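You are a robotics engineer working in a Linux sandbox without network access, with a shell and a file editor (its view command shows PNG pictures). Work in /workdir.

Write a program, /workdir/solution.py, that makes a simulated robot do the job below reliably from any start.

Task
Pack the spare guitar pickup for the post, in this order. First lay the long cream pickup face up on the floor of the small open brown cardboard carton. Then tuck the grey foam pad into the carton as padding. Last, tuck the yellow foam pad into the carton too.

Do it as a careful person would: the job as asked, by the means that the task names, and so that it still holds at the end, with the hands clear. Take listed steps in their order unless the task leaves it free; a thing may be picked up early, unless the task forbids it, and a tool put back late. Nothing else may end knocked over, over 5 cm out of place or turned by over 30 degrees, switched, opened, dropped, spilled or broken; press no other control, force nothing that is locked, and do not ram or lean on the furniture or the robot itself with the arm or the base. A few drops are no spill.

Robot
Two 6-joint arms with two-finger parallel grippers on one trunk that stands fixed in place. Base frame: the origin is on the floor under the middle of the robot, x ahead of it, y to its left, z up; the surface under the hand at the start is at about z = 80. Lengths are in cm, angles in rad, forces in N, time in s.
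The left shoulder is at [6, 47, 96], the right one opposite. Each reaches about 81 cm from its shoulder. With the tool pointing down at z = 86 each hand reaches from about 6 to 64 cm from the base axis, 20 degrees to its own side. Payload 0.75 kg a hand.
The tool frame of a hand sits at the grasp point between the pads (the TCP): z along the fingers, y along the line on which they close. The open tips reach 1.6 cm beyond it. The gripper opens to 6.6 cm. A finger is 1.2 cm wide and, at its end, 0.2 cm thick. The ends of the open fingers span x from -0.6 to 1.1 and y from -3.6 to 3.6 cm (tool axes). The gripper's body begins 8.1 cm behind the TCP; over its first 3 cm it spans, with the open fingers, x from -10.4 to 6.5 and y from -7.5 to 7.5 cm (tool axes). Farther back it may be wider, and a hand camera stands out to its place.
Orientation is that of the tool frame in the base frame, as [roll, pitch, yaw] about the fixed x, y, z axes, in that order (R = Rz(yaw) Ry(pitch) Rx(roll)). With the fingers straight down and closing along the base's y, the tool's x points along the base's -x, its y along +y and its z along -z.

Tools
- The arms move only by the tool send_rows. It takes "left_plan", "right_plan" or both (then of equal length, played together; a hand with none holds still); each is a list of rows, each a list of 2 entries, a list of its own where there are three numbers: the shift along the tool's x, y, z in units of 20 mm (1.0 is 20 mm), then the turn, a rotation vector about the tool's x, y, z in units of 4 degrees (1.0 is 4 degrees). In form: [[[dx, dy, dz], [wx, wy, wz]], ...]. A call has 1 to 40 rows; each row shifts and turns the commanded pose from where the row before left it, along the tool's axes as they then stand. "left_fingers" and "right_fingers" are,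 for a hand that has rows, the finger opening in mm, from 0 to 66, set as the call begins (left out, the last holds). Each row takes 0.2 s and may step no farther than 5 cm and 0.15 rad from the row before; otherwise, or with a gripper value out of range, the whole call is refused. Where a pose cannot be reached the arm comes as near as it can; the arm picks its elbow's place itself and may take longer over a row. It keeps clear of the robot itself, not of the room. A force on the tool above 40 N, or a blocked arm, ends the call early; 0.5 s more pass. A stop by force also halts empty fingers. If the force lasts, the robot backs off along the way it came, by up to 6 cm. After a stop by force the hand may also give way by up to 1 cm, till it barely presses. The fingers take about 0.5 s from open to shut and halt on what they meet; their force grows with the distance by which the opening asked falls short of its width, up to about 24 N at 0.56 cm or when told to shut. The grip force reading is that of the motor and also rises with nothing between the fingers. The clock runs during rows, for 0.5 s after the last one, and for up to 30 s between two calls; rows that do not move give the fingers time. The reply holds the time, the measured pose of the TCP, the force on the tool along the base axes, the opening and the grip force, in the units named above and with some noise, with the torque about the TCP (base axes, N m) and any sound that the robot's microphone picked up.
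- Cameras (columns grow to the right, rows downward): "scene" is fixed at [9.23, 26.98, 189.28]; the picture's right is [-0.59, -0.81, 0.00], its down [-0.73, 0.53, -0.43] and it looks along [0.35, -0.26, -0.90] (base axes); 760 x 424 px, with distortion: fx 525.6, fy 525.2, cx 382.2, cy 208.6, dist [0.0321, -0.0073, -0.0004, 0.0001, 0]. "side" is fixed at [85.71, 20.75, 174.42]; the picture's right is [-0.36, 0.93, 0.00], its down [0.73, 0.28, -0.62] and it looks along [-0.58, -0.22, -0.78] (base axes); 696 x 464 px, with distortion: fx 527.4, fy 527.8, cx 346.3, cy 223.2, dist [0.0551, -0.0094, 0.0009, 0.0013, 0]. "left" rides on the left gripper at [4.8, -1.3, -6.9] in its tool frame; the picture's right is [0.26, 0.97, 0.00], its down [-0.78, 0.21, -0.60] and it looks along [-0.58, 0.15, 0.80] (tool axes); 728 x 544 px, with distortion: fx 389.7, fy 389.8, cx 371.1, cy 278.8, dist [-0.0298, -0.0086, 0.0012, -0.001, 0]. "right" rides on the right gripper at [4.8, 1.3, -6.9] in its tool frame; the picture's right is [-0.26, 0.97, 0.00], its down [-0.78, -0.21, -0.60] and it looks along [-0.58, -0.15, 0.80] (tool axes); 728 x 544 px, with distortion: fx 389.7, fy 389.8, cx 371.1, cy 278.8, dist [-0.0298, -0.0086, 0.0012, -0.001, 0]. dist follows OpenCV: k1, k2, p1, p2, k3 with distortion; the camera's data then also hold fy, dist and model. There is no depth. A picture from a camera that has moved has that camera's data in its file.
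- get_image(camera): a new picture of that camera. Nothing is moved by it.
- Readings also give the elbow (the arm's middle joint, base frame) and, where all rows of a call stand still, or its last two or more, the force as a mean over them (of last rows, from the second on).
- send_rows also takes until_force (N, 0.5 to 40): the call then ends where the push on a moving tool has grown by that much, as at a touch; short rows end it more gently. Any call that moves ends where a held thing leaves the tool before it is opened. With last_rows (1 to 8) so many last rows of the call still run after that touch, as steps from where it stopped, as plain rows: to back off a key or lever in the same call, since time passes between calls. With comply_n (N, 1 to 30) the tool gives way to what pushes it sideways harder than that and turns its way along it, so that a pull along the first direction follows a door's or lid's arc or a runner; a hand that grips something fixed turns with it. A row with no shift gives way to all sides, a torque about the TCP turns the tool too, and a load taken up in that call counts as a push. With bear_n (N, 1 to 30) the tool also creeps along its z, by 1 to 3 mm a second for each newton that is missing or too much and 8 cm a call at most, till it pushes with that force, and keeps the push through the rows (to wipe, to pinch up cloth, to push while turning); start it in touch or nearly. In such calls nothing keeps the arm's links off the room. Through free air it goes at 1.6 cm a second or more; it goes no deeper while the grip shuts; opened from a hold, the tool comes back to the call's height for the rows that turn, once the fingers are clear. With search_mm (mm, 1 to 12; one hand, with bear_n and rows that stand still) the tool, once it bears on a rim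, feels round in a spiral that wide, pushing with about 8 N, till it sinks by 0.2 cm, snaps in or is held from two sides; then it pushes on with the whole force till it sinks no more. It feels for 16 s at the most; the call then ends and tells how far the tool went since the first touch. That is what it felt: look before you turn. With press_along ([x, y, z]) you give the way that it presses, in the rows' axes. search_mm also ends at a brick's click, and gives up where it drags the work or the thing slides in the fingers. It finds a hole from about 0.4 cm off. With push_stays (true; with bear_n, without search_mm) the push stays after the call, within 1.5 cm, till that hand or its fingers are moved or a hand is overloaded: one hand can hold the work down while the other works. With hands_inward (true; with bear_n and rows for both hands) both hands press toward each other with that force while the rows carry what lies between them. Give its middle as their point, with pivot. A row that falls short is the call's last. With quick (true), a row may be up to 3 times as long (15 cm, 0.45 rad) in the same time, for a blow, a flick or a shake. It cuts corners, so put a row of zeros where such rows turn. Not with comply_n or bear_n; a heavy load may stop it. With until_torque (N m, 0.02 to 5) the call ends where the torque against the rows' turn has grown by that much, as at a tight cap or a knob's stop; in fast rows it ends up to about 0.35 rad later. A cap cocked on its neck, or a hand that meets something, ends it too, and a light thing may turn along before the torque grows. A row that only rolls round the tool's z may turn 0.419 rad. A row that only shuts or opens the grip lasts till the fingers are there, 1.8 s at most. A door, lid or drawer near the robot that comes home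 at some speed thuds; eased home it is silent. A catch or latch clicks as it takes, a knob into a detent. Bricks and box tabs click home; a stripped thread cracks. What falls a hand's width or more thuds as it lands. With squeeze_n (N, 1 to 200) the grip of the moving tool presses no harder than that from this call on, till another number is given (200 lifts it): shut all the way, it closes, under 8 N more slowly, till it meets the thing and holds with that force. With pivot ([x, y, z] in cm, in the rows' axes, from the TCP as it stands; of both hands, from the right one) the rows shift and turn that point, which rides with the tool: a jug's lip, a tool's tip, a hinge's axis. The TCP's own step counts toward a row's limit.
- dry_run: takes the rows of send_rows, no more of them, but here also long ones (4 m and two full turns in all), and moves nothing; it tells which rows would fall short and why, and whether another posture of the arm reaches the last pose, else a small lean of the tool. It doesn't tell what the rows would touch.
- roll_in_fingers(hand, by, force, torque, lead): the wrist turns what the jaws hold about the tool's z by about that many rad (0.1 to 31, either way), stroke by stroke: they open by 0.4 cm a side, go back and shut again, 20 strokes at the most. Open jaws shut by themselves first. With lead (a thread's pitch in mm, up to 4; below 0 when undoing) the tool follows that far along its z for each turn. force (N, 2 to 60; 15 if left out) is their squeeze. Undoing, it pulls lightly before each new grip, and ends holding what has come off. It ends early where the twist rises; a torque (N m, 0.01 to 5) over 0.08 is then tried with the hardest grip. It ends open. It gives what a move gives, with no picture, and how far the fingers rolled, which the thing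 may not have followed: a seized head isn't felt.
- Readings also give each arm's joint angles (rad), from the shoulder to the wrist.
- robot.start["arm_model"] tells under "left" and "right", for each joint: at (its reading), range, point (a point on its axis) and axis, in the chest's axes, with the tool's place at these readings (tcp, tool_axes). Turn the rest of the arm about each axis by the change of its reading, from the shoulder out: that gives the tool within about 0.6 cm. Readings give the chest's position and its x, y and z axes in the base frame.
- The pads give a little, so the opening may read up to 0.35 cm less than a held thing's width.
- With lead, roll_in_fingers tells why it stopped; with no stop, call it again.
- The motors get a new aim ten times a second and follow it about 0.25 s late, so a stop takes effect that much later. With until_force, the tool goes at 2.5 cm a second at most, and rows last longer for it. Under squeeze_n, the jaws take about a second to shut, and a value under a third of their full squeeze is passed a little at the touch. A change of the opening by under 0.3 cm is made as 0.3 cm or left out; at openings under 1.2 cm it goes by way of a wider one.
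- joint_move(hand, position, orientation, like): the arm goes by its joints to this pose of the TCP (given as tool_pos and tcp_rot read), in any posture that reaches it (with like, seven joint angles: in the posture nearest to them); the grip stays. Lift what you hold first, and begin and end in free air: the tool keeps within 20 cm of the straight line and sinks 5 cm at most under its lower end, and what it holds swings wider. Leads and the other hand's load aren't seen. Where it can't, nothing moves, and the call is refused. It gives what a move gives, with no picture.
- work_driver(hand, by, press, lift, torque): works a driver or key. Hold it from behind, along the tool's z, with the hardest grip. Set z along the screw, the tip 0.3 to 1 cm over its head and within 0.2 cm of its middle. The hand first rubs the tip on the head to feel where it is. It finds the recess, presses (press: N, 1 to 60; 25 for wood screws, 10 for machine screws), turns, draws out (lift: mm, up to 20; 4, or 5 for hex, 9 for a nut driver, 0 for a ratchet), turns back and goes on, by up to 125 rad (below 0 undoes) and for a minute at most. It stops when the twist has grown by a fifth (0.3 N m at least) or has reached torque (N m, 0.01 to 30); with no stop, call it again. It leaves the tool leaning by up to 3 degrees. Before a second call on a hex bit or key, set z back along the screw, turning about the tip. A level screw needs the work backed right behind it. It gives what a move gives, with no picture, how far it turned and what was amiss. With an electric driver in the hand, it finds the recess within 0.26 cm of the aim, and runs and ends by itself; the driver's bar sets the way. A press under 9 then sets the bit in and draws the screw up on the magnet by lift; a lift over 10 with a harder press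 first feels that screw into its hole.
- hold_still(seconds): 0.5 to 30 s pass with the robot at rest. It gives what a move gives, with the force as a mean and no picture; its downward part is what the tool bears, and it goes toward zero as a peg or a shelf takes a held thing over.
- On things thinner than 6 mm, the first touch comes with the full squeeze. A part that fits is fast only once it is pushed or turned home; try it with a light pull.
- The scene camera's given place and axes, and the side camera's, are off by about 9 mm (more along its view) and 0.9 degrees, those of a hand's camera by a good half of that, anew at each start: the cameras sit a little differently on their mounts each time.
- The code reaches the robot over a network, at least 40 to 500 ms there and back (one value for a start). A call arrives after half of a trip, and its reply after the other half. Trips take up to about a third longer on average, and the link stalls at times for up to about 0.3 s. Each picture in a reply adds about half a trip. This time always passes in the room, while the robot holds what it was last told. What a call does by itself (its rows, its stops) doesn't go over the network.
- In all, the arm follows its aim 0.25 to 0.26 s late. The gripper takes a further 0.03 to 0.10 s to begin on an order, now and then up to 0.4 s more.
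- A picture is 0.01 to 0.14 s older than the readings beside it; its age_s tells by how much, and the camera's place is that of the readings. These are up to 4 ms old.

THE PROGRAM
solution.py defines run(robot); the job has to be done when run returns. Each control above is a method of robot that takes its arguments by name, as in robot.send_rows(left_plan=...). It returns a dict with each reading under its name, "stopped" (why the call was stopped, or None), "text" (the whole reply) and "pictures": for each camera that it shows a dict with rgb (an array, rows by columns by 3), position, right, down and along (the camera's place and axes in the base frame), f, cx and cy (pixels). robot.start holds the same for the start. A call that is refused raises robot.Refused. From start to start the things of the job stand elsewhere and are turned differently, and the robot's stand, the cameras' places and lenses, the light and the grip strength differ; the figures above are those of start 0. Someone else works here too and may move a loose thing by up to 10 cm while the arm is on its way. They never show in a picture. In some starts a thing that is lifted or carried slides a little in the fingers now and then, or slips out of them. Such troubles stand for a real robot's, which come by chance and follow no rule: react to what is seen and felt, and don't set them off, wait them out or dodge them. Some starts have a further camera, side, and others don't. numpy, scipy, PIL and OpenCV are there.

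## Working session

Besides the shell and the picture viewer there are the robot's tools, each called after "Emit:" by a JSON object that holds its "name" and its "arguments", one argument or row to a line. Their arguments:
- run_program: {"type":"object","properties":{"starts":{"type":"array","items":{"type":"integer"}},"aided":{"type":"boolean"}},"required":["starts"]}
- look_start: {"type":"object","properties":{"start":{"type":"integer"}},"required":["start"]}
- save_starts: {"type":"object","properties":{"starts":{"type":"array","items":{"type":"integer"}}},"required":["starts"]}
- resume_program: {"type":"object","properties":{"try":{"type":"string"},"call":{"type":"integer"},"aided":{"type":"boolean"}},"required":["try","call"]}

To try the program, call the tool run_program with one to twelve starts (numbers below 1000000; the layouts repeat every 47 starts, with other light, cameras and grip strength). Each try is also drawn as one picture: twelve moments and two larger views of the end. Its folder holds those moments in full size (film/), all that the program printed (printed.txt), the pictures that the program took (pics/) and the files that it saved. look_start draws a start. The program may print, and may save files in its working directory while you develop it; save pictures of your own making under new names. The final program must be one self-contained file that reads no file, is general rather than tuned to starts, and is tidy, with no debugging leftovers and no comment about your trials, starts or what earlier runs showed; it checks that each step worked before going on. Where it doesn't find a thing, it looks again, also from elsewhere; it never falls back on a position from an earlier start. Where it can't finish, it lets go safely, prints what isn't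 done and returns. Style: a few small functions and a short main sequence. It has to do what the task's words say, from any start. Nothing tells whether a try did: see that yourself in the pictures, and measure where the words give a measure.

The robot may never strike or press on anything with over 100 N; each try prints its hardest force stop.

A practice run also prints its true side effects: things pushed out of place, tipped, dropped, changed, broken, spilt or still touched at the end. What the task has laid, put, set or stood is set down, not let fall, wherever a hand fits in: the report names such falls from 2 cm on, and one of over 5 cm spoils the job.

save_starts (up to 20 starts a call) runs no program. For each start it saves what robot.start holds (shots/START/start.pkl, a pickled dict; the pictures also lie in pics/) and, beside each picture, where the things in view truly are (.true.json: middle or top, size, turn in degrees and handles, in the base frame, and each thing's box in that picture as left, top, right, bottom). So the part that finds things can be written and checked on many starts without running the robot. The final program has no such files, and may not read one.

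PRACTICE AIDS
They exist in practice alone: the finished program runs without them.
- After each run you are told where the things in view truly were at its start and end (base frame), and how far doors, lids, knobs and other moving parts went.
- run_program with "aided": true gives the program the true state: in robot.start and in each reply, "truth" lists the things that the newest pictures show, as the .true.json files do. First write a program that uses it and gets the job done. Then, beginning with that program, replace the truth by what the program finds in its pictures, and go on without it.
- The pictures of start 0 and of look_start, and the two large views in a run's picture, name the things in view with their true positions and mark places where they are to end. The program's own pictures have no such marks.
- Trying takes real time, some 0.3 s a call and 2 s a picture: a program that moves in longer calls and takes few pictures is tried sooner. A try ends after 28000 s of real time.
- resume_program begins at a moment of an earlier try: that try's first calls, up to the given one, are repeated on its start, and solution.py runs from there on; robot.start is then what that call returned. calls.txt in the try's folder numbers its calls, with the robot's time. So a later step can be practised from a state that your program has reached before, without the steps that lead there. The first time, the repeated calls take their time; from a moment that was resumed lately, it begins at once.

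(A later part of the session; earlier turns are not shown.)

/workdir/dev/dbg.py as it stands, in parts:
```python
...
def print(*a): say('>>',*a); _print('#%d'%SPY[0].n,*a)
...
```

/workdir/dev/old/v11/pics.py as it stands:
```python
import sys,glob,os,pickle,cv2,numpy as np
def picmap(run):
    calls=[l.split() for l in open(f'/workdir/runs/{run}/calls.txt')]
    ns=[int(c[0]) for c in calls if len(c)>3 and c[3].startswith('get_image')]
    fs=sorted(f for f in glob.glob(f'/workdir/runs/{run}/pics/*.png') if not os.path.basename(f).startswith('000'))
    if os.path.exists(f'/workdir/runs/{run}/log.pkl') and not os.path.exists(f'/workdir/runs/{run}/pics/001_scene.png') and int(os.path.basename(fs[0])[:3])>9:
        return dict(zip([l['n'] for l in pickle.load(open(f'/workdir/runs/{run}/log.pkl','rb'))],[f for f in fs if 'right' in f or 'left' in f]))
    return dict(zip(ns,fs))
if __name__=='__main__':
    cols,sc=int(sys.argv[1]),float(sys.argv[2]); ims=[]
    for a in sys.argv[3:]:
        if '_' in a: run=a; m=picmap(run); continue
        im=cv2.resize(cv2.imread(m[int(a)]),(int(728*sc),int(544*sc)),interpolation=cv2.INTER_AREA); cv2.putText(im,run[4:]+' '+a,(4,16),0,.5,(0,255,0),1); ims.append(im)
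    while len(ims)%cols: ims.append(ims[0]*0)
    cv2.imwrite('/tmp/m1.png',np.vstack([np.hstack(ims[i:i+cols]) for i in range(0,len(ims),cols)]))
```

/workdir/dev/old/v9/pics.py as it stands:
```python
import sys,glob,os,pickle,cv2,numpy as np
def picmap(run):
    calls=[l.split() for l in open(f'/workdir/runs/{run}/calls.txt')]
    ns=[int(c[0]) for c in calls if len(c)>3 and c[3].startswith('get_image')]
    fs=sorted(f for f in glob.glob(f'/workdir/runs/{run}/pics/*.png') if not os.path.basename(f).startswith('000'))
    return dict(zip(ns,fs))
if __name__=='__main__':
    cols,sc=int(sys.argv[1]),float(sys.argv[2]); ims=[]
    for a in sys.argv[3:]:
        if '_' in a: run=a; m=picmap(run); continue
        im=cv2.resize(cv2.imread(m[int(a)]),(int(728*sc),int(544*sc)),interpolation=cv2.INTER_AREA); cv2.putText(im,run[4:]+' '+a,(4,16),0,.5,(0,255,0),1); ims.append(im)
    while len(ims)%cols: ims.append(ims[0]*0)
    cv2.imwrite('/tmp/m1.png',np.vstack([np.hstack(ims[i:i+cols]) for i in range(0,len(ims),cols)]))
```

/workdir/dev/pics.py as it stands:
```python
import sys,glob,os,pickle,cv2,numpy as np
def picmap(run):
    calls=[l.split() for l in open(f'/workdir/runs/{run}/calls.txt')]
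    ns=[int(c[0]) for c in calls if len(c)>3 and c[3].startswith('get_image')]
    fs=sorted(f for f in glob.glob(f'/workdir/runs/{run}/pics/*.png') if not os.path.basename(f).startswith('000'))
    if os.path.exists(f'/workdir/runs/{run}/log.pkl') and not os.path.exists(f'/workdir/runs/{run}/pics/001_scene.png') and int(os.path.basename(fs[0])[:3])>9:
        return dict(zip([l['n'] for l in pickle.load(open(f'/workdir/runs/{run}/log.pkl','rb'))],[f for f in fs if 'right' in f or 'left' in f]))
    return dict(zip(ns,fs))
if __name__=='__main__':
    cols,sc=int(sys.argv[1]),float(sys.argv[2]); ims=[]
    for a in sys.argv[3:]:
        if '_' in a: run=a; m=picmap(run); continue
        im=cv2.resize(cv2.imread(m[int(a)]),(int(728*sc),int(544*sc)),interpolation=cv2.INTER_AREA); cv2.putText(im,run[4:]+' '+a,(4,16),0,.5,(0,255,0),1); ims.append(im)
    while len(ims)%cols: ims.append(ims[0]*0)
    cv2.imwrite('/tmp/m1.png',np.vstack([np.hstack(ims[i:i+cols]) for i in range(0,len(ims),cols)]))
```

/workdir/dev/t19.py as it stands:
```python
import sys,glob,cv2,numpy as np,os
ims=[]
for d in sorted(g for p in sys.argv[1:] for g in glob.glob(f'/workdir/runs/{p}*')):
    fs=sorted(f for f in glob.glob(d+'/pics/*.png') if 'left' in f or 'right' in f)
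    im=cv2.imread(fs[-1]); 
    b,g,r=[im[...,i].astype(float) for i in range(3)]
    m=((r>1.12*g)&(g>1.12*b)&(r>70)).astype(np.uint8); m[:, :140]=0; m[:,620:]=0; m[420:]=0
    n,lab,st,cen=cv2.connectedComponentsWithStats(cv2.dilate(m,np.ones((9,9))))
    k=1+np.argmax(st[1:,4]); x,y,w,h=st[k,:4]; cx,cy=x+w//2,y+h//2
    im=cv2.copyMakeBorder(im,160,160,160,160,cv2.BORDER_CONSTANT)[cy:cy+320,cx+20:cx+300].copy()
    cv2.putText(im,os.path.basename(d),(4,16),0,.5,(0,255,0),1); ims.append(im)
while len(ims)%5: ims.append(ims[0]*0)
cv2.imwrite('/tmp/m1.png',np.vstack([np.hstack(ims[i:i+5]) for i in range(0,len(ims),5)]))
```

Emit:
{"name": "run_program", "arguments": {
  "starts": [34,35,36,37,38,39,40,41,42,43]
}}

```text
start 34: the program ran to its end; ended at 202 s after 139 calls; force stops 0; side effects: none; picture: runs/028_start34/film.png
truly, at the start (base frame, cm): cream spare pickup middle [31.3, -17.1, 80.7], turned -4.0 degrees; screw box top [45.1, -13.6, 80.4], turned 139.0 degrees; grey foam cleaning pad middle [43.8, 4.4, 81.4]; open screw carton middle [45.1, -13.6, 81.8], turned 139.0 degrees; yellow foam wax applicator middle [42.9, -43.9, 81.4]; nine volt battery middle [31.5, -5.8, 80.8], turned -90.0 degrees; rubber stamp middle [55.0, -51.0, 83.9], turned -90.0 degrees; maple finish sample middle [62.0, -33.0, 80.6], turned -86.0 degrees; ink pad lid middle [53.5, -61.5, 81.4], turned to -0.0 degrees (shut 0.0, open 115.0); black ink pad middle [53.7, -61.5, 80.6], turned -90.0 degrees; white index card middle [58.0, -19.0, 80.0], turned -90.0 degrees; red test probe middle [64.5, 5.0, 80.6], turned -90.0 degrees; open wax tin middle [71.0, -50.0, 81.0], turned -105.0 degrees; black test probe middle [64.5, 13.0, 80.6], turned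 -90.0 degrees; third tuning peg middle [59.8, 26.7, 83.3], turned to 0.0 degrees (shut 0.0, open 360.0)
truly, at the end (base frame, cm): cream spare pickup middle [44.9, -9.5, 81.1], turned -45.0 degrees; screw box top [47.2, -8.5, 80.4], turned 135.0 degrees; grey foam cleaning pad middle [46.5, -6.4, 81.8]; open screw carton middle [47.2, -8.5, 81.8], turned 135.0 degrees; yellow foam wax applicator middle [50.0, -10.2, 81.8]; rubber stamp middle [55.0, -51.0, 83.9], turned -90.0 degrees; ink pad lid middle [53.5, -61.5, 81.4], turned to -0.0 degrees (shut 0.0, open 115.0); black ink pad middle [53.7, -61.5, 80.6], turned -90.0 degrees
truly, parts that move: ink pad lid turns from 0 (shut) to 115 (open) degrees: -0 at the start, -0 to -0 on the way, -0 at the end; third tuning peg turns from 0 (shut) to 360 (open) degrees: 0 at the start, 0 to 0 on the way, 0 at the end; control plate tone knob turns from 0 (shut) to 300 (open) degrees: 0 at the start, 0 to 0 on the way, 0 at the end; control plate volume knob turns from 0 (shut) to 300 (open) degrees: 0 at the start, 0 to 0 on the way, 0 at the end; third string post turns from 0 (shut) to 360 (open) degrees: 0 at the start, 0 to 0 on the way, 0 at the end; sixth string post turns from 0 (shut) to 360 (open) degrees: -0 at the start, -0 to -0 on the way, -0 at the end; fifth string post turns from 0 (shut) to 360 (open) degrees: -0 at the start, -0 to -0 on the way, -0 at the end; second tuning peg turns from 0 (shut) to 360 (open) degrees: 0 at the start, 0 to 0 on the way, 0 at the end

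start 35: the program ran to its end; ended at 241 s after 147 calls; force stops 0; side effects: none; picture: runs/028_start35/film.png
truly, at the start (base frame, cm): cream spare pickup middle [33.4, -30.7, 80.7], turned 135.0 degrees; screw box top [49.3, -10.0, 80.4], turned 24.0 degrees; grey foam cleaning pad middle [54.0, 0.5, 81.4]; open screw carton middle [49.3, -10.0, 81.8], turned 24.0 degrees; yellow foam wax applicator middle [44.6, -35.9, 81.4]; nine volt battery middle [36.5, -3.5, 80.8], turned -90.0 degrees; white index card middle [63.0, -19.0, 80.0], turned -90.0 degrees; rubber stamp middle [60.0, -51.0, 83.9], turned -90.0 degrees; maple finish sample middle [67.0, -33.0, 80.6], turned -86.0 degrees
truly, at the end (base frame, cm): cream spare pickup middle [42.3, -12.1, 81.1], turned -160.0 degrees; screw box top [42.2, -9.7, 80.4], turned 20.0 degrees; grey foam cleaning pad middle [39.8, -9.8, 81.8]; open screw carton middle [42.2, -9.7, 81.8], turned 20.0 degrees; yellow foam wax applicator middle [44.8, -7.9, 81.9]; rubber stamp middle [60.0, -51.0, 83.9], turned -90.0 degrees; ink pad lid middle [58.5, -61.5, 81.4], turned to -0.0 degrees (shut 0.0, open 115.0); black ink pad middle [58.7, -61.5, 80.6], turned -90.0 degrees
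truly, parts that move: ink pad lid turns from 0 (shut) to 115 (open) degrees: -0 at the start, -0 to -0 on the way, -0 at the end; third tuning peg turns from 0 (shut) to 360 (open) degrees: 0 at the start, 0 to 0 on the way, 0 at the end; control plate tone knob turns from 0 (shut) to 300 (open) degrees: 0 at the start, 0 to 0 on the way, 0 at the end; third string post turns from 0 (shut) to 360 (open) degrees: 0 at the start, 0 to 0 on the way, 0 at the end; control plate volume knob turns from 0 (shut) to 300 (open) degrees: 0 at the start, 0 to 0 on the way, 0 at the end; sixth string post turns from 0 (shut) to 360 (open) degrees: -0 at the start, -0 to -0 on the way, -0 at the end; fifth string post turns from 0 (shut) to 360 (open) degrees: -0 at the start, -0 to -0 on the way, -0 at the end; first tuning peg turns from 0 (shut) to 360 (open) degrees: 0 at the start, 0 to 0 on the way, 0 at the end
Trying again: the carton is not where it was

start 36: the program ran to its end; ended at 175 s after 118 calls; force stops 0; side effects: none; picture: runs/028_start36/film.png
truly, at the start (base frame, cm): cream spare pickup middle [42.1, 12.9, 80.7], turned 8.0 degrees; screw box top [43.8, 26.9, 80.4], turned 83.0 degrees; grey foam cleaning pad middle [32.9, 38.3, 81.4]; open screw carton middle [43.8, 26.9, 81.8], turned 83.0 degrees; yellow foam wax applicator middle [35.7, 1.0, 81.4]; nine volt battery middle [31.5, 30.3, 80.8], turned -90.0 degrees; first tuning peg middle [59.9, 38.5, 83.3], turned to 0.0 degrees (shut 0.0, open 360.0); first string post middle [62.9, 38.5, 85.7], turned to 0.0 degrees (shut 0.0, open 360.0); second tuning peg middle [59.9, 35.1, 83.3], turned to 0.0 degrees (shut 0.0, open 360.0); second string post middle [62.9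, 35.1, 85.7], turned to 0.0 degrees (shut 0.0, open 360.0); third tuning peg middle [59.8, 31.7, 83.3], turned to 0.0 degrees (shut 0.0, open 360.0); white index card middle [58.0, -14.0, 80.0], turned -90.0 degrees; third string post middle [62.9, 31.7, 85.7], turned to 0.0 degrees (shut 0.0, open 360.0); fourth string post middle [67.1, 38.5, 85.7], turned to -0.0 degrees (shut 0.0, open 360.0); fifth string post middle [67.1, 35.1, 85.7], turned to -0.0 degrees (shut 0.0, open 360.0); cork-faced neck rest middle [65.0, 50.0, 81.8], turned -90.0 degrees
truly, at the end (base frame, cm): cream spare pickup middle [41.3, 28.0, 81.1], turned -97.0 degrees; screw box top [43.4, 26.6, 80.4], turned 83.0 degrees; grey foam cleaning pad middle [44.6, 28.7, 81.8]; open screw carton middle [43.4, 26.6, 81.8], turned 83.0 degrees; yellow foam wax applicator middle [43.9, 23.2, 81.8]; nine volt battery middle [31.5, 30.3, 80.8], turned -90.0 degrees; ink pad lid middle [53.5, -56.5, 81.4], turned to -0.0 degrees (shut 0.0, open 115.0); rubber stamp middle [55.0, -46.0, 83.9], turned -90.0 degrees; black ink pad middle [53.7, -56.5, 80.6], turned -90.0 degrees; first tuning peg middle [59.9, 38.5, 83.3], turned to 0.0 degrees (shut 0.0, open 360.0); second tuning peg middle [59.9, 35.1, 83.3], turned to 0.0 degrees (shut 0.0, open 360.0); first string post middle [62.9, 38.5, 85.7], turned to 0.0 degrees (shut 0.0, open 360.0); third tuning peg middle [59.8, 31.7, 83.3], turned to 0.0 degrees (shut 0.0, open 360.0); second string post middle [62.9, 35.1, 85.7], turned to 0.0 degrees (shut 0.0, open 360.0)
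truly, parts that move: first tuning peg turns from 0 (shut) to 360 (open) degrees: 0 at the start, 0 to 0 on the way, 0 at the end; first string post turns from 0 (shut) to 360 (open) degrees: 0 at the start, 0 to 0 on the way, 0 at the end; second tuning peg turns from 0 (shut) to 360 (open) degrees: 0 at the start, 0 to 0 on the way, 0 at the end; second string post turns from 0 (shut) to 360 (open) degrees: 0 at the start, 0 to 0 on the way, 0 at the end; third tuning peg turns from 0 (shut) to 360 (open) degrees: 0 at the start, 0 to 0 on the way, 0 at the end; third string post turns from 0 (shut) to 360 (open) degrees: 0 at the start, 0 to 0 on the way, 0 at the end; fourth string post turns from 0 (shut) to 360 (open) degrees: -0 at the start, -0 to -0 on the way, -0 at the end; fifth string post turns from 0 (shut) to 360 (open) degrees: -0 at the start, -0 to -0 on the way, -0 at the end
Trying again: the pickup is not where it was

start 37: the program ran to its end; ended at 230 s after 156 calls; force stops 0; side effects: none; picture: runs/028_start37/film.png
truly, at the start (base frame, cm): cream spare pickup middle [34.9, -6.0, 80.7], turned -143.0 degrees; screw box top [49.5, 7.6, 80.4], turned -174.0 degrees; grey foam cleaning pad middle [36.8, 10.3, 81.4]; open screw carton middle [49.5, 7.6, 81.8], turned -174.0 degrees; yellow foam wax applicator middle [39.6, -14.8, 81.4]; nine volt battery middle [31.5, 17.7, 80.8], turned -90.0 degrees; white index card middle [58.0, -24.0, 80.0], turned -90.0 degrees; third tuning peg middle [59.8, 21.7, 83.3], turned to 0.0 degrees (shut 0.0, open 360.0); second tuning peg middle [59.8, 25.1, 83.3], turned to 0.0 degrees (shut 0.0, open 360.0); third string post middle [62.9, 21.7, 85.7], turned to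 0.0 degrees (shut 0.0, open 360.0); second string post middle [62.9, 25.1, 85.7], turned to 0.0 degrees (shut 0.0, open 360.0); first tuning peg middle [59.8, 28.5, 83.3], turned to 0.0 degrees (shut 0.0, open 360.0); first string post middle [62.9, 28.5, 85.7], turned to 0.0 degrees (shut 0.0, open 360.0); maple finish sample middle [62.0, -38.0, 80.6], turned -86.0 degrees; sixth string post middle [67.1, 21.7, 85.7], turned to -0.0 degrees (shut 0.0, open 360.0); black test probe middle [64.5, 8.0, 80.6], turned -90.0 degrees
truly, at the end (base frame, cm): cream spare pickup middle [48.0, 9.6, 81.1], turned 6.0 degrees; screw box top [49.4, 7.5, 80.4], turned -173.0 degrees; grey foam cleaning pad middle [47.4, 6.4, 81.8]; open screw carton middle [49.4, 7.5, 81.8], turned -173.0 degrees; yellow foam wax applicator middle [52.4, 7.0, 81.9]; rubber stamp middle [55.0, -56.0, 83.9], turned -90.0 degrees; nine volt battery middle [31.5, 17.7, 80.8], turned -90.0 degrees; ink pad lid middle [53.5, -66.5, 81.4], turned to -0.0 degrees (shut 0.0, open 115.0); black ink pad middle [53.7, -66.5, 80.6], turned -90.0 degrees
truly, parts that move: third tuning peg turns from 0 (shut) to 360 (open) degrees: 0 at the start, 0 to 0 on the way, 0 at the end; second tuning peg turns from 0 (shut) to 360 (open) degrees: 0 at the start, 0 to 0 on the way, 0 at the end; third string post turns from 0 (shut) to 360 (open) degrees: 0 at the start, 0 to 0 on the way, 0 at the end; second string post turns from 0 (shut) to 360 (open) degrees: 0 at the start, 0 to 0 on the way, 0 at the end; first tuning peg turns from 0 (shut) to 360 (open) degrees: 0 at the start, 0 to 0 on the way, 0 at the end; first string post turns from 0 (shut) to 360 (open) degrees: 0 at the start, 0 to 0 on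 the way, 0 at the end; sixth string post turns from 0 (shut) to 360 (open) degrees: -0 at the start, -0 to -0 on the way, -0 at the end; ink pad lid turns from 0 (shut) to 115 (open) degrees: -0 at the start, -0 to -0 on the way, -0 at the end
Trying again: the yellow pad is not between the fingers

start 38: the program ran to its end; ended at 196 s after 138 calls; force stops 0; side effects: none; picture: runs/028_start38/film.png
truly, at the start (base frame, cm): cream spare pickup middle [34.5, 0.4, 80.7], turned -85.0 degrees; screw box top [33.5, 20.4, 80.4], turned -23.0 degrees; grey foam cleaning pad middle [39.5, 40.0, 81.4]; open screw carton middle [33.5, 20.4, 81.8], turned -23.0 degrees; yellow foam wax applicator middle [46.2, 8.9, 81.4]; rubber stamp middle [55.0, -46.0, 83.9], turned -90.0 degrees; ink pad lid middle [53.5, -56.5, 81.4], turned to -0.0 degrees (shut 0.0, open 115.0); black ink pad middle [53.7, -56.5, 80.6], turned -90.0 degrees; nine volt battery middle [31.5, 29.9, 80.8], turned -90.0 degrees; maple finish sample middle [62.0, -28.0, 80.6], turned -86.0 degrees; mahogany offcut middle [63.0, -69.0, 82.2], turned -90.0 degrees; open wax tin middle [71.0, -45.0, 81.0], turned -105.0 degrees; sanding block middle [71.0, -56.0, 81.5], turned 0.0 degrees; first tuning peg middle [59.8, 38.5, 83.3], turned to 0.0 degrees (shut 0.0, open 360.0); second tuning peg middle [59.8, 35.1, 83.3], turned to 0.0 degrees (shut 0.0, open 360.0); first string post middle [62.9, 38.5, 85.7], turned to 0.0 degrees (shut 0.0, open 360.0)
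truly, at the end (base frame, cm): cream spare pickup middle [33.7, 22.8, 81.1], turned -23.0 degrees; screw box top [33.8, 20.3, 80.4], turned -22.0 degrees; grey foam cleaning pad middle [31.5, 20.2, 81.8]; open screw carton middle [33.8, 20.3, 81.8], turned -22.0 degrees; yellow foam wax applicator middle [37.0, 18.1, 82.5]; nine volt battery middle [31.5, 29.9, 80.8], turned -90.0 degrees; ink pad lid middle [53.5, -56.5, 81.4], turned to -0.0 degrees (shut 0.0, open 115.0); rubber stamp middle [55.0, -46.0, 83.9], turned -90.0 degrees; black ink pad middle [53.7, -56.5, 80.6], turned -90.0 degrees; first tuning peg middle [59.8, 38.5, 83.3], turned to 0.0 degrees (shut 0.0, open 360.0); second tuning peg middle [59.8, 35.1, 83.3], turned to 0.0 degrees (shut 0.0, open 360.0); third tuning peg middle [59.8, 31.7, 83.3], turned to 0.0 degrees (shut 0.0, open 360.0)
truly, parts that move: ink pad lid turns from 0 (shut) to 115 (open) degrees: -0 at the start, -0 to -0 on the way, -0 at the end; first tuning peg turns from 0 (shut) to 360 (open) degrees: 0 at the start, 0 to 0 on the way, 0 at the end; second tuning peg turns from 0 (shut) to 360 (open) degrees: 0 at the start, 0 to 0 on the way, 0 at the end; first string post turns from 0 (shut) to 360 (open) degrees: 0 at the start, 0 to 0 on the way, 0 at the end; third tuning peg turns from 0 (shut) to 360 (open) degrees: 0 at the start, 0 to 0 on the way, 0 at the end; second string post turns from 0 (shut) to 360 (open) degrees: 0 at the start, 0 to 0 on the way, 0 at the end; third string post turns from 0 (shut) to 360 (open) degrees: 0 at the start, 0 to 0 on the way, 0 at the end; fourth string post turns from 0 (shut) to 360 (open) degrees: -0 at the start, -0 to -0 on the way, -0 at the end
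Trying again: the left arm stopped: stopped in row 8 (left hand): the held thing left the tool; the commanded pose is now the measured one

start 39: the program ran to its end; ended at 196 s after 121 calls; force stops 0; side effects: none; picture: runs/028_start39/film.png
truly, at the start (base frame, cm): cream spare pickup middle [31.5, -17.1, 80.7], turned -123.0 degrees; screw box top [48.0, -6.4, 80.4], turned -148.0 degrees; grey foam cleaning pad middle [45.1, 18.0, 81.4]; open screw carton middle [48.0, -6.4, 81.8], turned -148.0 degrees; yellow foam wax applicator middle [44.6, -19.4, 81.4]; nine volt battery middle [36.5, 0.2, 80.8], turned -90.0 degrees; third tuning peg middle [64.8, 26.7, 83.3], turned to 0.0 degrees (shut 0.0, open 360.0); third string post middle [67.9, 26.7, 85.7], turned to 0.0 degrees (shut 0.0, open 360.0); second tuning peg middle [64.8, 30.1, 83.3], turned to 0.0 degrees (shut 0.0, open 360.0); red test probe middle [69.5, 5.0, 80.6], turned -90.0 degrees; black test probe middle [69.5, 13.0, 80.6], turned -90.0 degrees; second string post middle [67.9, 30.1, 85.7], turned to 0.0 degrees (shut 0.0, open 360.0); first tuning peg middle [64.8, 33.5, 83.3], turned to 0.0 degrees (shut 0.0, open 360.0); white index card middle [63.0, -19.0, 80.0], turned -90.0 degrees; first string post middle [67.9, 33.5, 85.7], turned to 0.0 degrees (shut 0.0, open 360.0); sixth string post middle [72.1, 26.7, 85.7], turned to -0.0 degrees (shut 0.0, open 360.0)
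truly, at the end (base frame, cm): cream spare pickup middle [48.2, -9.0, 81.1], turned -151.0 degrees; screw box top [47.7, -6.6, 80.4], turned -151.0 degrees; grey foam cleaning pad middle [45.5, -7.0, 81.8]; open screw carton middle [47.7, -6.6, 81.8], turned -151.0 degrees; yellow foam wax applicator middle [50.2, -4.3, 81.9]; rubber stamp middle [60.0, -51.0, 83.9], turned -90.0 degrees; ink pad lid middle [58.5, -61.5, 81.4], turned to -0.0 degrees (shut 0.0, open 115.0); black ink pad middle [58.7, -61.5, 80.6], turned -90.0 degrees
truly, parts that move: third tuning peg turns from 0 (shut) to 360 (open) degrees: 0 at the start, 0 to 0 on the way, 0 at the end; third string post turns from 0 (shut) to 360 (open) degrees: 0 at the start, 0 to 0 on the way, 0 at the end; second tuning peg turns from 0 (shut) to 360 (open) degrees: 0 at the start, 0 to 0 on the way, 0 at the end; second string post turns from 0 (shut) to 360 (open) degrees: 0 at the start, 0 to 0 on the way, 0 at the end; first tuning peg turns from 0 (shut) to 360 (open) degrees: 0 at the start, 0 to 0 on the way, 0 at the end; first string post turns from 0 (shut) to 360 (open) degrees: 0 at the start, 0 to 0 on the way, 0 at the end; sixth string post turns from 0 (shut) to 360 (open) degrees: -0 at the start, -0 to -0 on the way, -0 at the end; ink pad lid turns from 0 (shut) to 115 (open) degrees: -0 at the start, -0 to -0 on the way, -0 at the end

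start 40: the program ran to its end; ended at 174 s after 116 calls; force stops 0; side effects: none; picture: runs/028_start40/film.png
truly, at the start (base frame, cm): cream spare pickup middle [35.5, 0.2, 80.7], turned 81.0 degrees; screw box top [45.1, 14.1, 80.4], turned 24.0 degrees; grey foam cleaning pad middle [41.1, 31.2, 81.4]; open screw carton middle [45.1, 14.1, 81.8], turned 24.0 degrees; yellow foam wax applicator middle [44.9, 0.9, 81.4]; nine volt battery middle [31.5, 27.1, 80.8], turned -90.0 degrees; white index card middle [58.0, -14.0, 80.0], turned -90.0 degrees; second tuning peg middle [59.8, 35.1, 83.3], turned to 0.0 degrees (shut 0.0, open 360.0); third tuning peg middle [59.8, 31.7, 83.3], turned to 0.0 degrees (shut 0.0, open 360.0); first tuning peg middle [59.8, 38.5, 83.3], turned to 0.0 degrees (shut 0.0, open 360.0); second string post middle [62.9, 35.1, 85.7], turned to 0.0 degrees (shut 0.0, open 360.0); red test probe middle [64.5, 10.0, 80.6], turned -90.0 degrees; third string post middle [62.9, 31.7, 85.7], turned to 0.0 degrees (shut 0.0, open 360.0); first string post middle [62.9, 38.5, 85.7], turned to 0.0 degrees (shut 0.0, open 360.0); fifth string post middle [67.1, 35.1, 85.7], turned to -0.0 degrees (shut 0.0, open 360.0); black test probe middle [64.5, 18.0, 80.6], turned -90.0 degrees
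truly, at the end (base frame, cm): cream spare pickup middle [42.9, 16.0, 81.1], turned -156.0 degrees; screw box top [44.8, 14.4, 80.4], turned 25.0 degrees; grey foam cleaning pad middle [43.3, 12.7, 81.8]; open screw carton middle [44.8, 14.4, 81.8], turned 25.0 degrees; yellow foam wax applicator middle [48.2, 15.1, 81.9]; nine volt battery middle [31.5, 27.1, 80.8], turned -90.0 degrees; rubber stamp middle [55.0, -46.0, 83.9], turned -90.0 degrees; ink pad lid middle [53.5, -56.5, 81.4], turned to -0.0 degrees (shut 0.0, open 115.0); black ink pad middle [53.7, -56.5, 80.6], turned -90.0 degrees; first tuning peg middle [59.8, 38.5, 83.3], turned to 0.0 degrees (shut 0.0, open 360.0); second tuning peg middle [59.8, 35.1, 83.3], turned to 0.0 degrees (shut 0.0, open 360.0); first string post middle [62.9, 38.5, 85.7], turned to 0.0 degrees (shut 0.0, open 360.0); third tuning peg middle [59.8, 31.7, 83.3], turned to 0.0 degrees (shut 0.0, open 360.0); second string post middle [62.9, 35.1, 85.7], turned to 0.0 degrees (shut 0.0, open 360.0)
truly, parts that move: second tuning peg turns from 0 (shut) to 360 (open) degrees: 0 at the start, 0 to 0 on the way, 0 at the end; third tuning peg turns from 0 (shut) to 360 (open) degrees: 0 at the start, 0 to 0 on the way, 0 at the end; first tuning peg turns from 0 (shut) to 360 (open) degrees: 0 at the start, 0 to 0 on the way, 0 at the end; second string post turns from 0 (shut) to 360 (open) degrees: 0 at the start, 0 to 0 on the way, 0 at the end; third string post turns from 0 (shut) to 360 (open) degrees: 0 at the start, 0 to 0 on the way, 0 at the end; first string post turns from 0 (shut) to 360 (open) degrees: 0 at the start, 0 to 0 on the way, 0 at the end; fifth string post turns from 0 (shut) to 360 (open) degrees: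 -0 at the start, -0 to -0 on the way, -0 at the end; sixth string post turns from 0 (shut) to 360 (open) degrees: -0 at the start, -0 to -0 on the way, -0 at the end

start 41: the program ran to its end; ended at 222 s after 151 calls; force stops 0; side effects: none; picture: runs/028_start41/film.png
truly, at the start (base frame, cm): cream spare pickup middle [38.3, -14.4, 80.7], turned -76.0 degrees; screw box top [43.0, 0.5, 80.4], turned 5.0 degrees; grey foam cleaning pad middle [40.8, 26.3, 81.4]; open screw carton middle [43.0, 0.5, 81.8], turned 5.0 degrees; yellow foam wax applicator middle [52.8, -23.1, 81.4]; nine volt battery middle [36.5, 12.9, 80.8], turned -90.0 degrees; white index card middle [63.0, -24.0, 80.0], turned -90.0 degrees; third tuning peg middle [64.8, 21.7, 83.3], turned to 0.0 degrees (shut 0.0, open 360.0); second tuning peg middle [64.8, 25.1, 83.3], turned to 0.0 degrees (shut 0.0, open 360.0); third string post middle [67.9, 21.7, 85.7], turned to 0.0 degrees (shut 0.0, open 360.0); first tuning peg middle [64.8, 28.5, 83.3], turned to 0.0 degrees (shut 0.0, open 360.0); second string post middle [67.9, 25.1, 85.7], turned to 0.0 degrees (shut 0.0, open 360.0); first string post middle [67.9, 28.5, 85.7], turned to 0.0 degrees (shut 0.0, open 360.0); maple finish sample middle [67.0, -38.0, 80.6], turned -86.0 degrees; black test probe middle [69.5, 8.0, 80.6], turned -90.0 degrees; sixth string post middle [72.1, 21.7, 85.7], turned to -0.0 degrees (shut 0.0, open 360.0)
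truly, at the end (base frame, cm): cream spare pickup middle [41.7, 3.7, 81.1], turned 4.0 degrees; screw box top [42.8, 1.5, 80.4], turned 4.0 degrees; grey foam cleaning pad middle [40.7, 0.4, 81.8]; open screw carton middle [42.8, 1.5, 81.8], turned 4.0 degrees; yellow foam wax applicator middle [46.1, 0.9, 81.9]; rubber stamp middle [60.0, -56.0, 83.9], turned -90.0 degrees; ink pad lid middle [58.5, -66.5, 81.4], turned to -0.0 degrees (shut 0.0, open 115.0); black ink pad middle [58.7, -66.5, 80.6], turned -90.0 degrees; nine volt battery middle [36.5, 12.9, 80.8], turned -90.0 degrees
truly, parts that move: third tuning peg turns from 0 (shut) to 360 (open) degrees: 0 at the start, 0 to 0 on the way, 0 at the end; second tuning peg turns from 0 (shut) to 360 (open) degrees: 0 at the start, 0 to 0 on the way, 0 at the end; third string post turns from 0 (shut) to 360 (open) degrees: 0 at the start, 0 to 0 on the way, 0 at the end; first tuning peg turns from 0 (shut) to 360 (open) degrees: 0 at the start, 0 to 0 on the way, 0 at the end; second string post turns from 0 (shut) to 360 (open) degrees: 0 at the start, 0 to 0 on the way, 0 at the end; first string post turns from 0 (shut) to 360 (open) degrees: 0 at the start, 0 to 0 on the way, 0 at the end; sixth string post turns from 0 (shut) to 360 (open) degrees: -0 at the start, -0 to -0 on the way, -0 at the end; ink pad lid turns from 0 (shut) to 115 (open) degrees: -0 at the start, -0 to -0 on the way, -0 at the end

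start 42: the program ran to its end; ended at 285 s after 162 calls; force stops 0; side effects: none; picture: runs/028_start42/film.png
truly, at the start (base frame, cm): cream spare pickup middle [32.5, -9.7, 80.7], turned 87.0 degrees; screw box top [43.9, -9.8, 80.4], turned 41.0 degrees; grey foam cleaning pad middle [43.8, 18.2, 81.4]; open screw carton middle [43.9, -9.8, 81.8], turned 41.0 degrees; yellow foam wax applicator middle [32.5, -34.7, 81.4]; nine volt battery middle [31.5, -0.9, 80.8], turned -90.0 degrees; third tuning peg middle [59.8, 26.7, 83.3], turned to 0.0 degrees (shut 0.0, open 360.0); third string post middle [62.9, 26.7, 85.7], turned to 0.0 degrees (shut 0.0, open 360.0); red test probe middle [64.5, 5.0, 80.6], turned -90.0 degrees; black test probe middle [64.5, 13.0, 80.6], turned -90.0 degrees; second tuning peg middle [59.8, 30.1, 83.3], turned to 0.0 degrees (shut 0.0, open 360.0); second string post middle [62.9, 30.1, 85.7], turned to 0.0 degrees (shut 0.0, open 360.0); first tuning peg middle [59.8, 33.5, 83.3], turned to 0.0 degrees (shut 0.0, open 360.0); sixth string post middle [67.1, 26.7, 85.7], turned to -0.0 degrees (shut 0.0, open 360.0); first string post middle [62.9, 33.5, 85.7], turned to 0.0 degrees (shut 0.0, open 360.0); white index card middle [58.0, -19.0, 80.0], turned -90.0 degrees
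truly, at the end (base frame, cm): cream spare pickup middle [39.0, -17.7, 81.1], turned 43.0 degrees; screw box top [41.3, -18.7, 80.4], turned 44.0 degrees; grey foam cleaning pad middle [40.2, -20.8, 81.8]; open screw carton middle [41.3, -18.7, 81.8], turned 44.0 degrees; yellow foam wax applicator middle [44.3, -17.0, 81.8]; rubber stamp middle [55.0, -51.0, 83.9], turned -90.0 degrees; ink pad lid middle [53.5, -61.5, 81.4], turned to -0.0 degrees (shut 0.0, open 115.0); black ink pad middle [53.7, -61.5, 80.6], turned -90.0 degrees; first tuning peg middle [59.8, 33.5, 83.3], turned to 0.0 degrees (shut 0.0, open 360.0); second tuning peg middle [59.8, 30.1, 83.3], turned to 0.0 degrees (shut 0.0, open 360.0)
truly, parts that move: third tuning peg turns from 0 (shut) to 360 (open) degrees: 0 at the start, 0 to 0 on the way, 0 at the end; third string post turns from 0 (shut) to 360 (open) degrees: 0 at the start, 0 to 0 on the way, 0 at the end; second tuning peg turns from 0 (shut) to 360 (open) degrees: 0 at the start, 0 to 0 on the way, 0 at the end; second string post turns from 0 (shut) to 360 (open) degrees: 0 at the start, 0 to 0 on the way, 0 at the end; first tuning peg turns from 0 (shut) to 360 (open) degrees: 0 at the start, 0 to 0 on the way, 0 at the end; sixth string post turns from 0 (shut) to 360 (open) degrees: -0 at the start, -0 to -0 on the way, -0 at the end; first string post turns from 0 (shut) to 360 (open) degrees: 0 at the start, 0 to 0 on the way, 0 at the end; ink pad lid turns from 0 (shut) to 115 (open) degrees: -0 at the start, -0 to -0 on the way, -0 at the end
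Trying again: the carton is not where it was
Trying again: the right arm stopped: stopped in row 6 (right hand): the held thing left the tool; the commanded pose is now the measured one

start 43: the program ran to its end; ended at 157 s after 117 calls; force stops 0; side effects: none; picture: runs/028_start43/film.png
truly, at the start (base frame, cm): cream spare pickup middle [34.5, -3.2, 80.7], turned -49.0 degrees; screw box top [46.6, 13.3, 80.4], turned 177.0 degrees; grey foam cleaning pad middle [32.4, 31.0, 81.4]; open screw carton middle [46.6, 13.3, 81.8], turned 177.0 degrees; yellow foam wax applicator middle [47.7, -11.1, 81.4]; nine volt battery middle [36.5, 20.2, 80.8], turned -90.0 degrees; white index card middle [63.0, -24.0, 80.0], turned -90.0 degrees; red test probe middle [69.5, 0.0, 80.6], turned -90.0 degrees; black test probe middle [69.5, 8.0, 80.6], turned -90.0 degrees; third tuning peg middle [64.8, 21.7, 83.3], turned to 0.0 degrees (shut 0.0, open 360.0)
truly, at the end (base frame, cm): cream spare pickup middle [45.4, 15.6, 81.1], turned -5.0 degrees; screw box top [46.3, 13.3, 80.4], turned 175.0 degrees; grey foam cleaning pad middle [44.0, 12.5, 81.8]; open screw carton middle [46.3, 13.3, 81.8], turned 175.0 degrees; yellow foam wax applicator middle [49.2, 12.2, 81.9]; nine volt battery middle [36.5, 20.2, 80.8], turned -90.0 degrees; rubber stamp middle [60.0, -56.0, 83.9], turned -90.0 degrees; ink pad lid middle [58.5, -66.5, 81.4], turned to -0.0 degrees (shut 0.0, open 115.0); black ink pad middle [58.7, -66.5, 80.6], turned -90.0 degrees
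truly, parts that move: third tuning peg turns from 0 (shut) to 360 (open) degrees: 0 at the start, 0 to 0 on the way, 0 at the end; ink pad lid turns from 0 (shut) to 115 (open) degrees: -0 at the start, -0 to -0 on the way, -0 at the end; second tuning peg turns from 0 (shut) to 360 (open) degrees: 0 at the start, 0 to 0 on the way, 0 at the end; third string post turns from 0 (shut) to 360 (open) degrees: 0 at the start, 0 to 0 on the way, 0 at the end; first tuning peg turns from 0 (shut) to 360 (open) degrees: 0 at the start, 0 to 0 on the way, 0 at the end; second string post turns from 0 (shut) to 360 (open) degrees: 0 at the start, 0 to 0 on the way, 0 at the end; first string post turns from 0 (shut) to 360 (open) degrees: 0 at the start, 0 to 0 on the way, 0 at the end; sixth string post turns from 0 (shut) to 360 (open) degrees: -0 at the start, -0 to -0 on the way, -0 at the end
```

```bash
cd /workdir/dev; python3 t19.py 028_; cp /tmp/m1.png /tmp/m2.png; tail -42 ../runs/028_start38/calls.txt | cut -c1-110 | grep get_image
```

```text
97 129.5 s get_image
100 133.3 s get_image
102 138.0 s get_image
104 139.7 s get_image
112 150.3 s get_image
118 160.8 s get_image
124 171.4 s get_image
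130 181.2 s get_image
136 191.7 s get_image
```

View /tmp/m2.png

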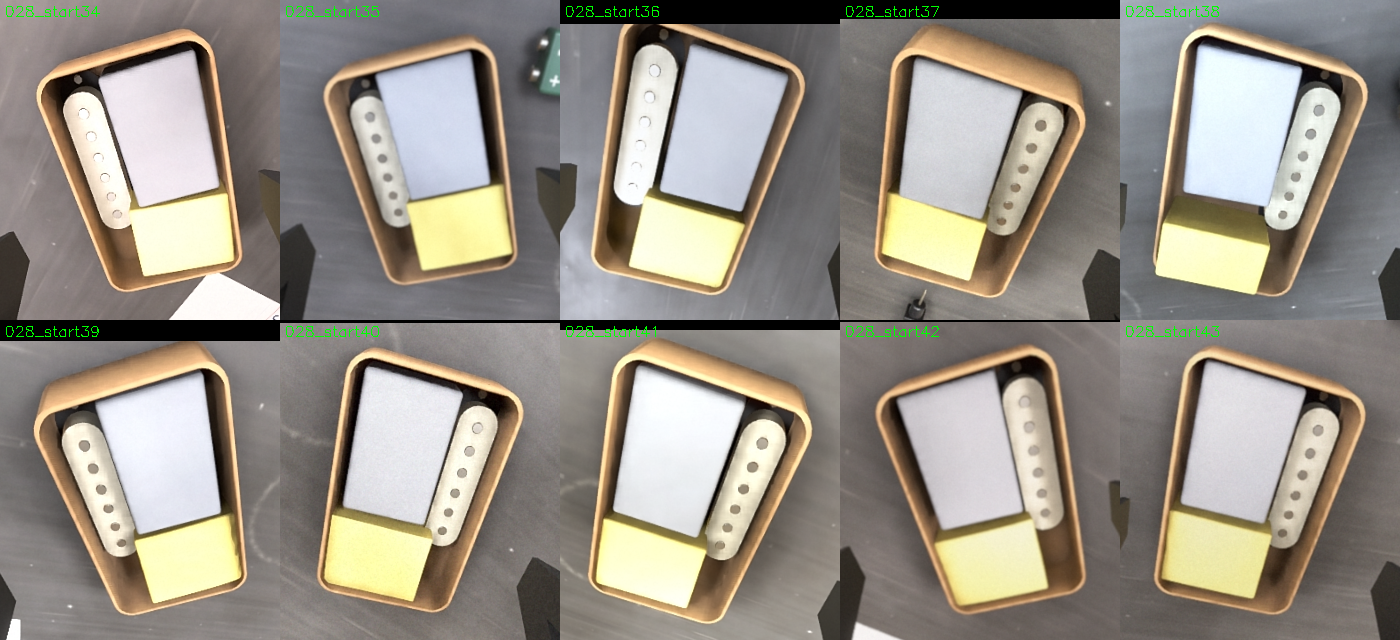

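```bash
cd /workdir/dev; python3 pics.py 3 0.62 028_start38 102 104 112 118 124 136; cat ../runs/028_start38/printed.txt; ls ../runs/028_start38 ../runs/028_start38/film; sed -n '104,138p' ../runs/028_start38/calls.txt | cut -c1-150
```

```text
Trying again: the left arm stopped: stopped in row 8 (left hand): the held thing left the tool; the commanded pose is now the measured one
../runs/028_start38:
calls.txt
film
film.png
pics
printed.txt
solution.py

../runs/028_start38/film:
00_0s.png
01_14s.png
02_27s.png
03_45s.png
04_62s.png
05_73s.png
06_93s.png
07_107s.png
08_131s.png
09_153s.png
10_174s.png
11_196s.png
104 139.7 s get_image
105 141.0 s send_rows
106 142.2 s send_rows
107 143.3 s send_rows
108 144.3 s send_rows
109 145.5 s send_rows
110 147.9 s send_rows
111 150.2 s send_rows
112 150.3 s get_image
113 153.3 s send_rows
114 154.5 s send_rows
115 156.5 s send_rows
116 158.5 s send_rows
117 160.7 s send_rows
118 160.8 s get_image
119 163.9 s send_rows
120 165.3 s send_rows
121 167.3 s send_rows
122 169.3 s send_rows
123 171.3 s send_rows
124 171.4 s get_image
125 173.8 s send_rows
126 175.2 s send_rows
127 177.1 s send_rows
128 179.1 s send_rows
129 181.1 s send_rows
130 181.2 s get_image
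131 183.9 s send_rows
132 185.3 s send_rows
133 187.3 s send_rows
134 189.3 s send_rows
135 191.5 s send_rows
136 191.7 s get_image
137 193.2 s send_rows
138 196.2 s send_rows
```

View /tmp/m1.png

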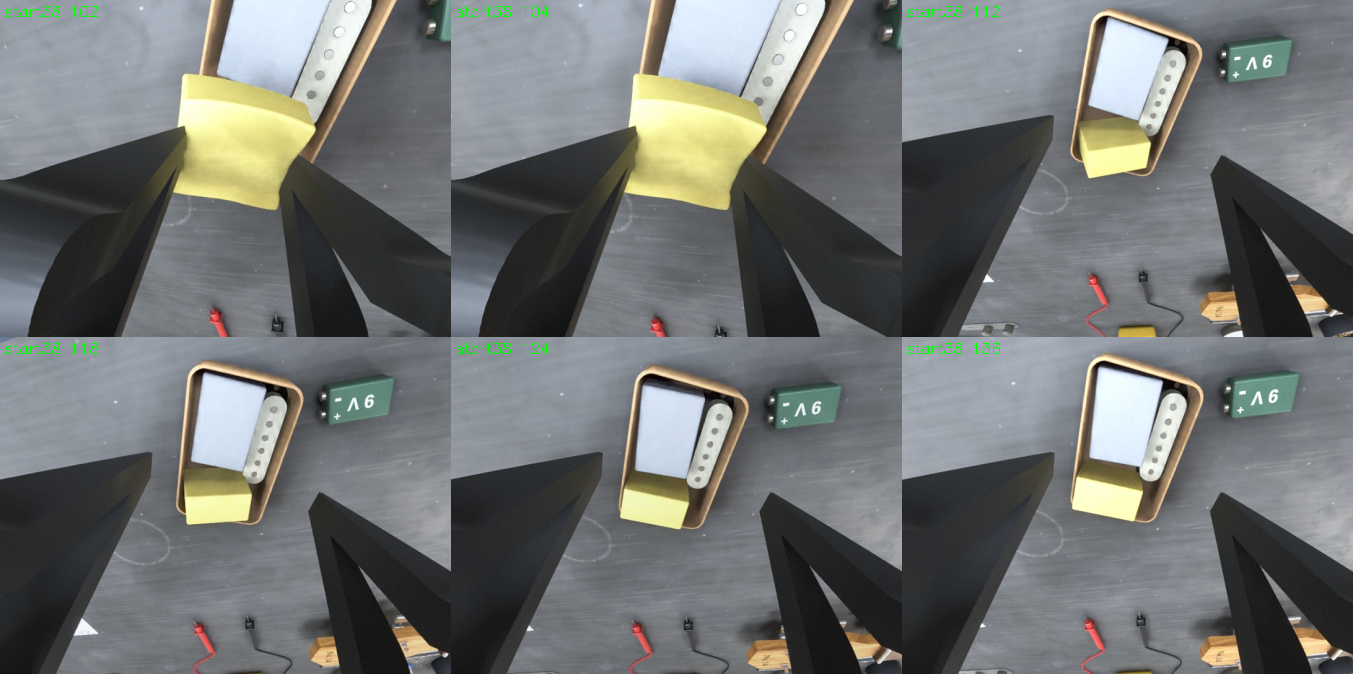

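```bash
cd /workdir/dev; python3 - <<'E'
import cv2
im=cv2.imread('../runs/028_start38/film.png'); print(im.shape)
im=cv2.imread('../runs/028_start38/film/11_196s.png'); print(im.shape)
E
cat x4.py | head -30; cat t17.py; cat rp.py
```

```text
(1000, 1280, 3)
(400, 640, 3)

def run(robot):
    robot=Spy(robot); job=Job(robot); arm=job.arms[1]; job.arms[0].park()
    fr=flat([44,-8,BENCH],0.8)
    for lean in ((0.1,0),(0.45,0)):
      for d in (55.5,57,58.5,59.5):
        def T(x,z): return hand(fr,[x,0,z],lean)
        x=max(x for x in np.arange(-10,30,.05) if length(carry(T(x,14),[0,0,-20])-arm.chain.shoulder)<d)
        o=''
        for k,(dx,z) in enumerate([(-10,14),(0,14),(0,12.5),(0,9),(0,14),(-1.5,14),(0,14),(-1,12.5),(0,14),(-12,14),(0,14),(0,12.5),(-12,12.5)]):
            try: arm.move(T(x+dx,z)); o+=' %2.0f '%length(robot.last['right_ft_force'])
            except Trouble as t: o+=' %2.0fX'%length(robot.last['right_ft_force'])
        _print(lean[0],d,o)
from rp import *
ims=[]
for run in sys.argv[1:]:
    m=picmap(run); o=[]
    for n in sorted(m)[::-1][:5]:
        p=json.load(open(m[n][:-4]+'.json')); p['rgb']=cv2.imread(m[n])[...,::-1]; v=View(p)
        sc,T=candidates(v,CARTON)[0]; c=recognise(v,[CARTON],T)
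        if c is None or min(c.ends,c.sides)<.8 or v.place[2,3]<95: break
        best=None
        for yaw in (0,np.pi):
            for s in (1,-1):
                F=c.pose@flat([0,0,0],yaw); g=F@pose([3.2,-s,.4])
                if coloured(v,YELLOW,g)<.5: continue
                f=recognise(v,[YELLOW._replace(solid=False)],g,need=.4,lift=.8,radius=0,lean=.2,shift=.7)
                if f and (best is None or f.ends+f.sides>best[0].ends+best[0].sides): best=f,F,s
        if best is None: break
        f,F,s=best; T=inv(F)@f.pose; top=carry(T,outline(YELLOW)[0]+UP*2.8)[:,2].max()
        o.append('%s #%d est top %.1f foot %.1f x%.1f pitch %3.0f roll %3.0f e%.2f s%.2f'%(run,n,top,T[2,3],T[0,3],np.degrees(T[2,0]),np.degrees(T[2,1])*s,f.ends,f.sides))
        o[-1]+=str((lambda b: b[:3]/b[3:].mean())(sample(v.rgb[...,1],v.project(carry(f.pose,np.array([[[x,y,2.8] for y in (-1.5,-.5,.5,1.5)] for x in (-1.5,-1.0,-.5,0,.5,1,1.5)])))).mean(1)))
        if len(o)==1:
            im=draw(v,[(YELLOW,f.pose,(0,255,0))],crop=f.pose)[60:240,60:240]; cv2.putText(im,run[4:],(3,12),0,.4,(0,0,255)); ims.append(im)
    print('\n'.join(o[::-1]))
sheet(ims,5,1.45)
import sys,pickle,json,glob,os,cv2,numpy as np
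from pics import picmap
exec(''.join(open(f).read() for f in ('vis.py','find.py','kin.py','arm.py','job.py')))
np.set_printoptions(precision=2,suppress=True,linewidth=200)
SH={s.name:s for s in (CARTON,PICKUP,GREY,YELLOW)}
NM={CARTON.name:'open screw carton',PICKUP.name:'cream spare pickup',GREY.name:'grey foam cleaning pad',YELLOW.name:'yellow foam wax applicator'}
def tpose(L,shape):
    t=L['truth'][NM[shape.name]]
    if 'corners' in t:
        c=np.array(t['corners']); a=c[1]-c[0]+c[2]-c[3]; b=c[2]-c[1]+c[3]-c[0]
        if (length(a)<length(b))!=(shape.name==YELLOW.name): a=b
        y=np.arctan2(a[1],a[0])
    else: y=np.radians(t['yaw'])
    return flat([*t['centre'][:2],t['centre'][2]-{'carton':1.8,'pickup':.7}.get(shape.name,1.4)],y)
_c={}
def looks(run):
    if run not in _c: _c[run]=({l['n']:l for l in pickle.load(open(f'/workdir/runs/{run}/log.pkl','rb'))},picmap(run))
    return _c[run][0]
def view_of(run,n):
    L=looks(run)[n]; f=_c[run][1][n]; p=json.load(open(f[:-4]+'.json')); p['rgb']=cv2.imread(f)[...,::-1]
    v=View(p,L['at']@L['mount'])
    for s in (1,-1): v.hide(carry(L['at'],finger(FINGER_BODY,L['opening'],s)),4)
    if L['held']:
        sh=SH[L['held']]; ring=outline(sh._replace(length=sh.length+(1.4 if sh is PICKUP else .4)),24)[0]; v.hide(carry(L['at']@L['in_hand'],np.vstack([ring,ring+UP*sh.height])),6)
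    return v,L
def draw(v,items,crop=None,im=None):
    im=np.ascontiguousarray((v.rgb if im is None else im).clip(0,255).astype(np.uint8)[...,::-1])
    for sh,T,col in items:
        r=outline(sh,60)[0]
        for h in (sh.height,)+((0,) if sh.solid else ()): cv2.polylines(im,[(v.project(carry(T,r+UP*h))*4).clip(-9e4,9e4).astype(np.int32)],True,col,1,cv2.LINE_AA,2)
    if crop is not None:
        c=v.project(crop[:3,3]+UP*1.5).astype(int); im=cv2.copyMakeBorder(im,400,400,400,400,cv2.BORDER_CONSTANT)[c[1]+250:c[1]+550,c[0]+250:c[0]+550]
    return im
def sheet(ims,cols,sc=1):
    ims=[cv2.resize(i,None,fx=sc,fy=sc,interpolation=cv2.INTER_AREA) for i in ims]
    while len(ims)%cols: ims.append(ims[0]*0)
    cv2.imwrite('/tmp/m1.png',np.vstack([np.hstack(ims[i:i+cols]) for i in range(0,len(ims),cols)]))
def fs(fit): return 'None' if fit is None else '%s yaw %.0f tilt %.1f e%.2f s%.2f seen%.2f'%(fit.pose[:3,3],np.degrees(yaw_of(fit.pose)),np.degrees(tilt_of(fit.pose)),fit.ends,fit.sides,fit.seen)
```

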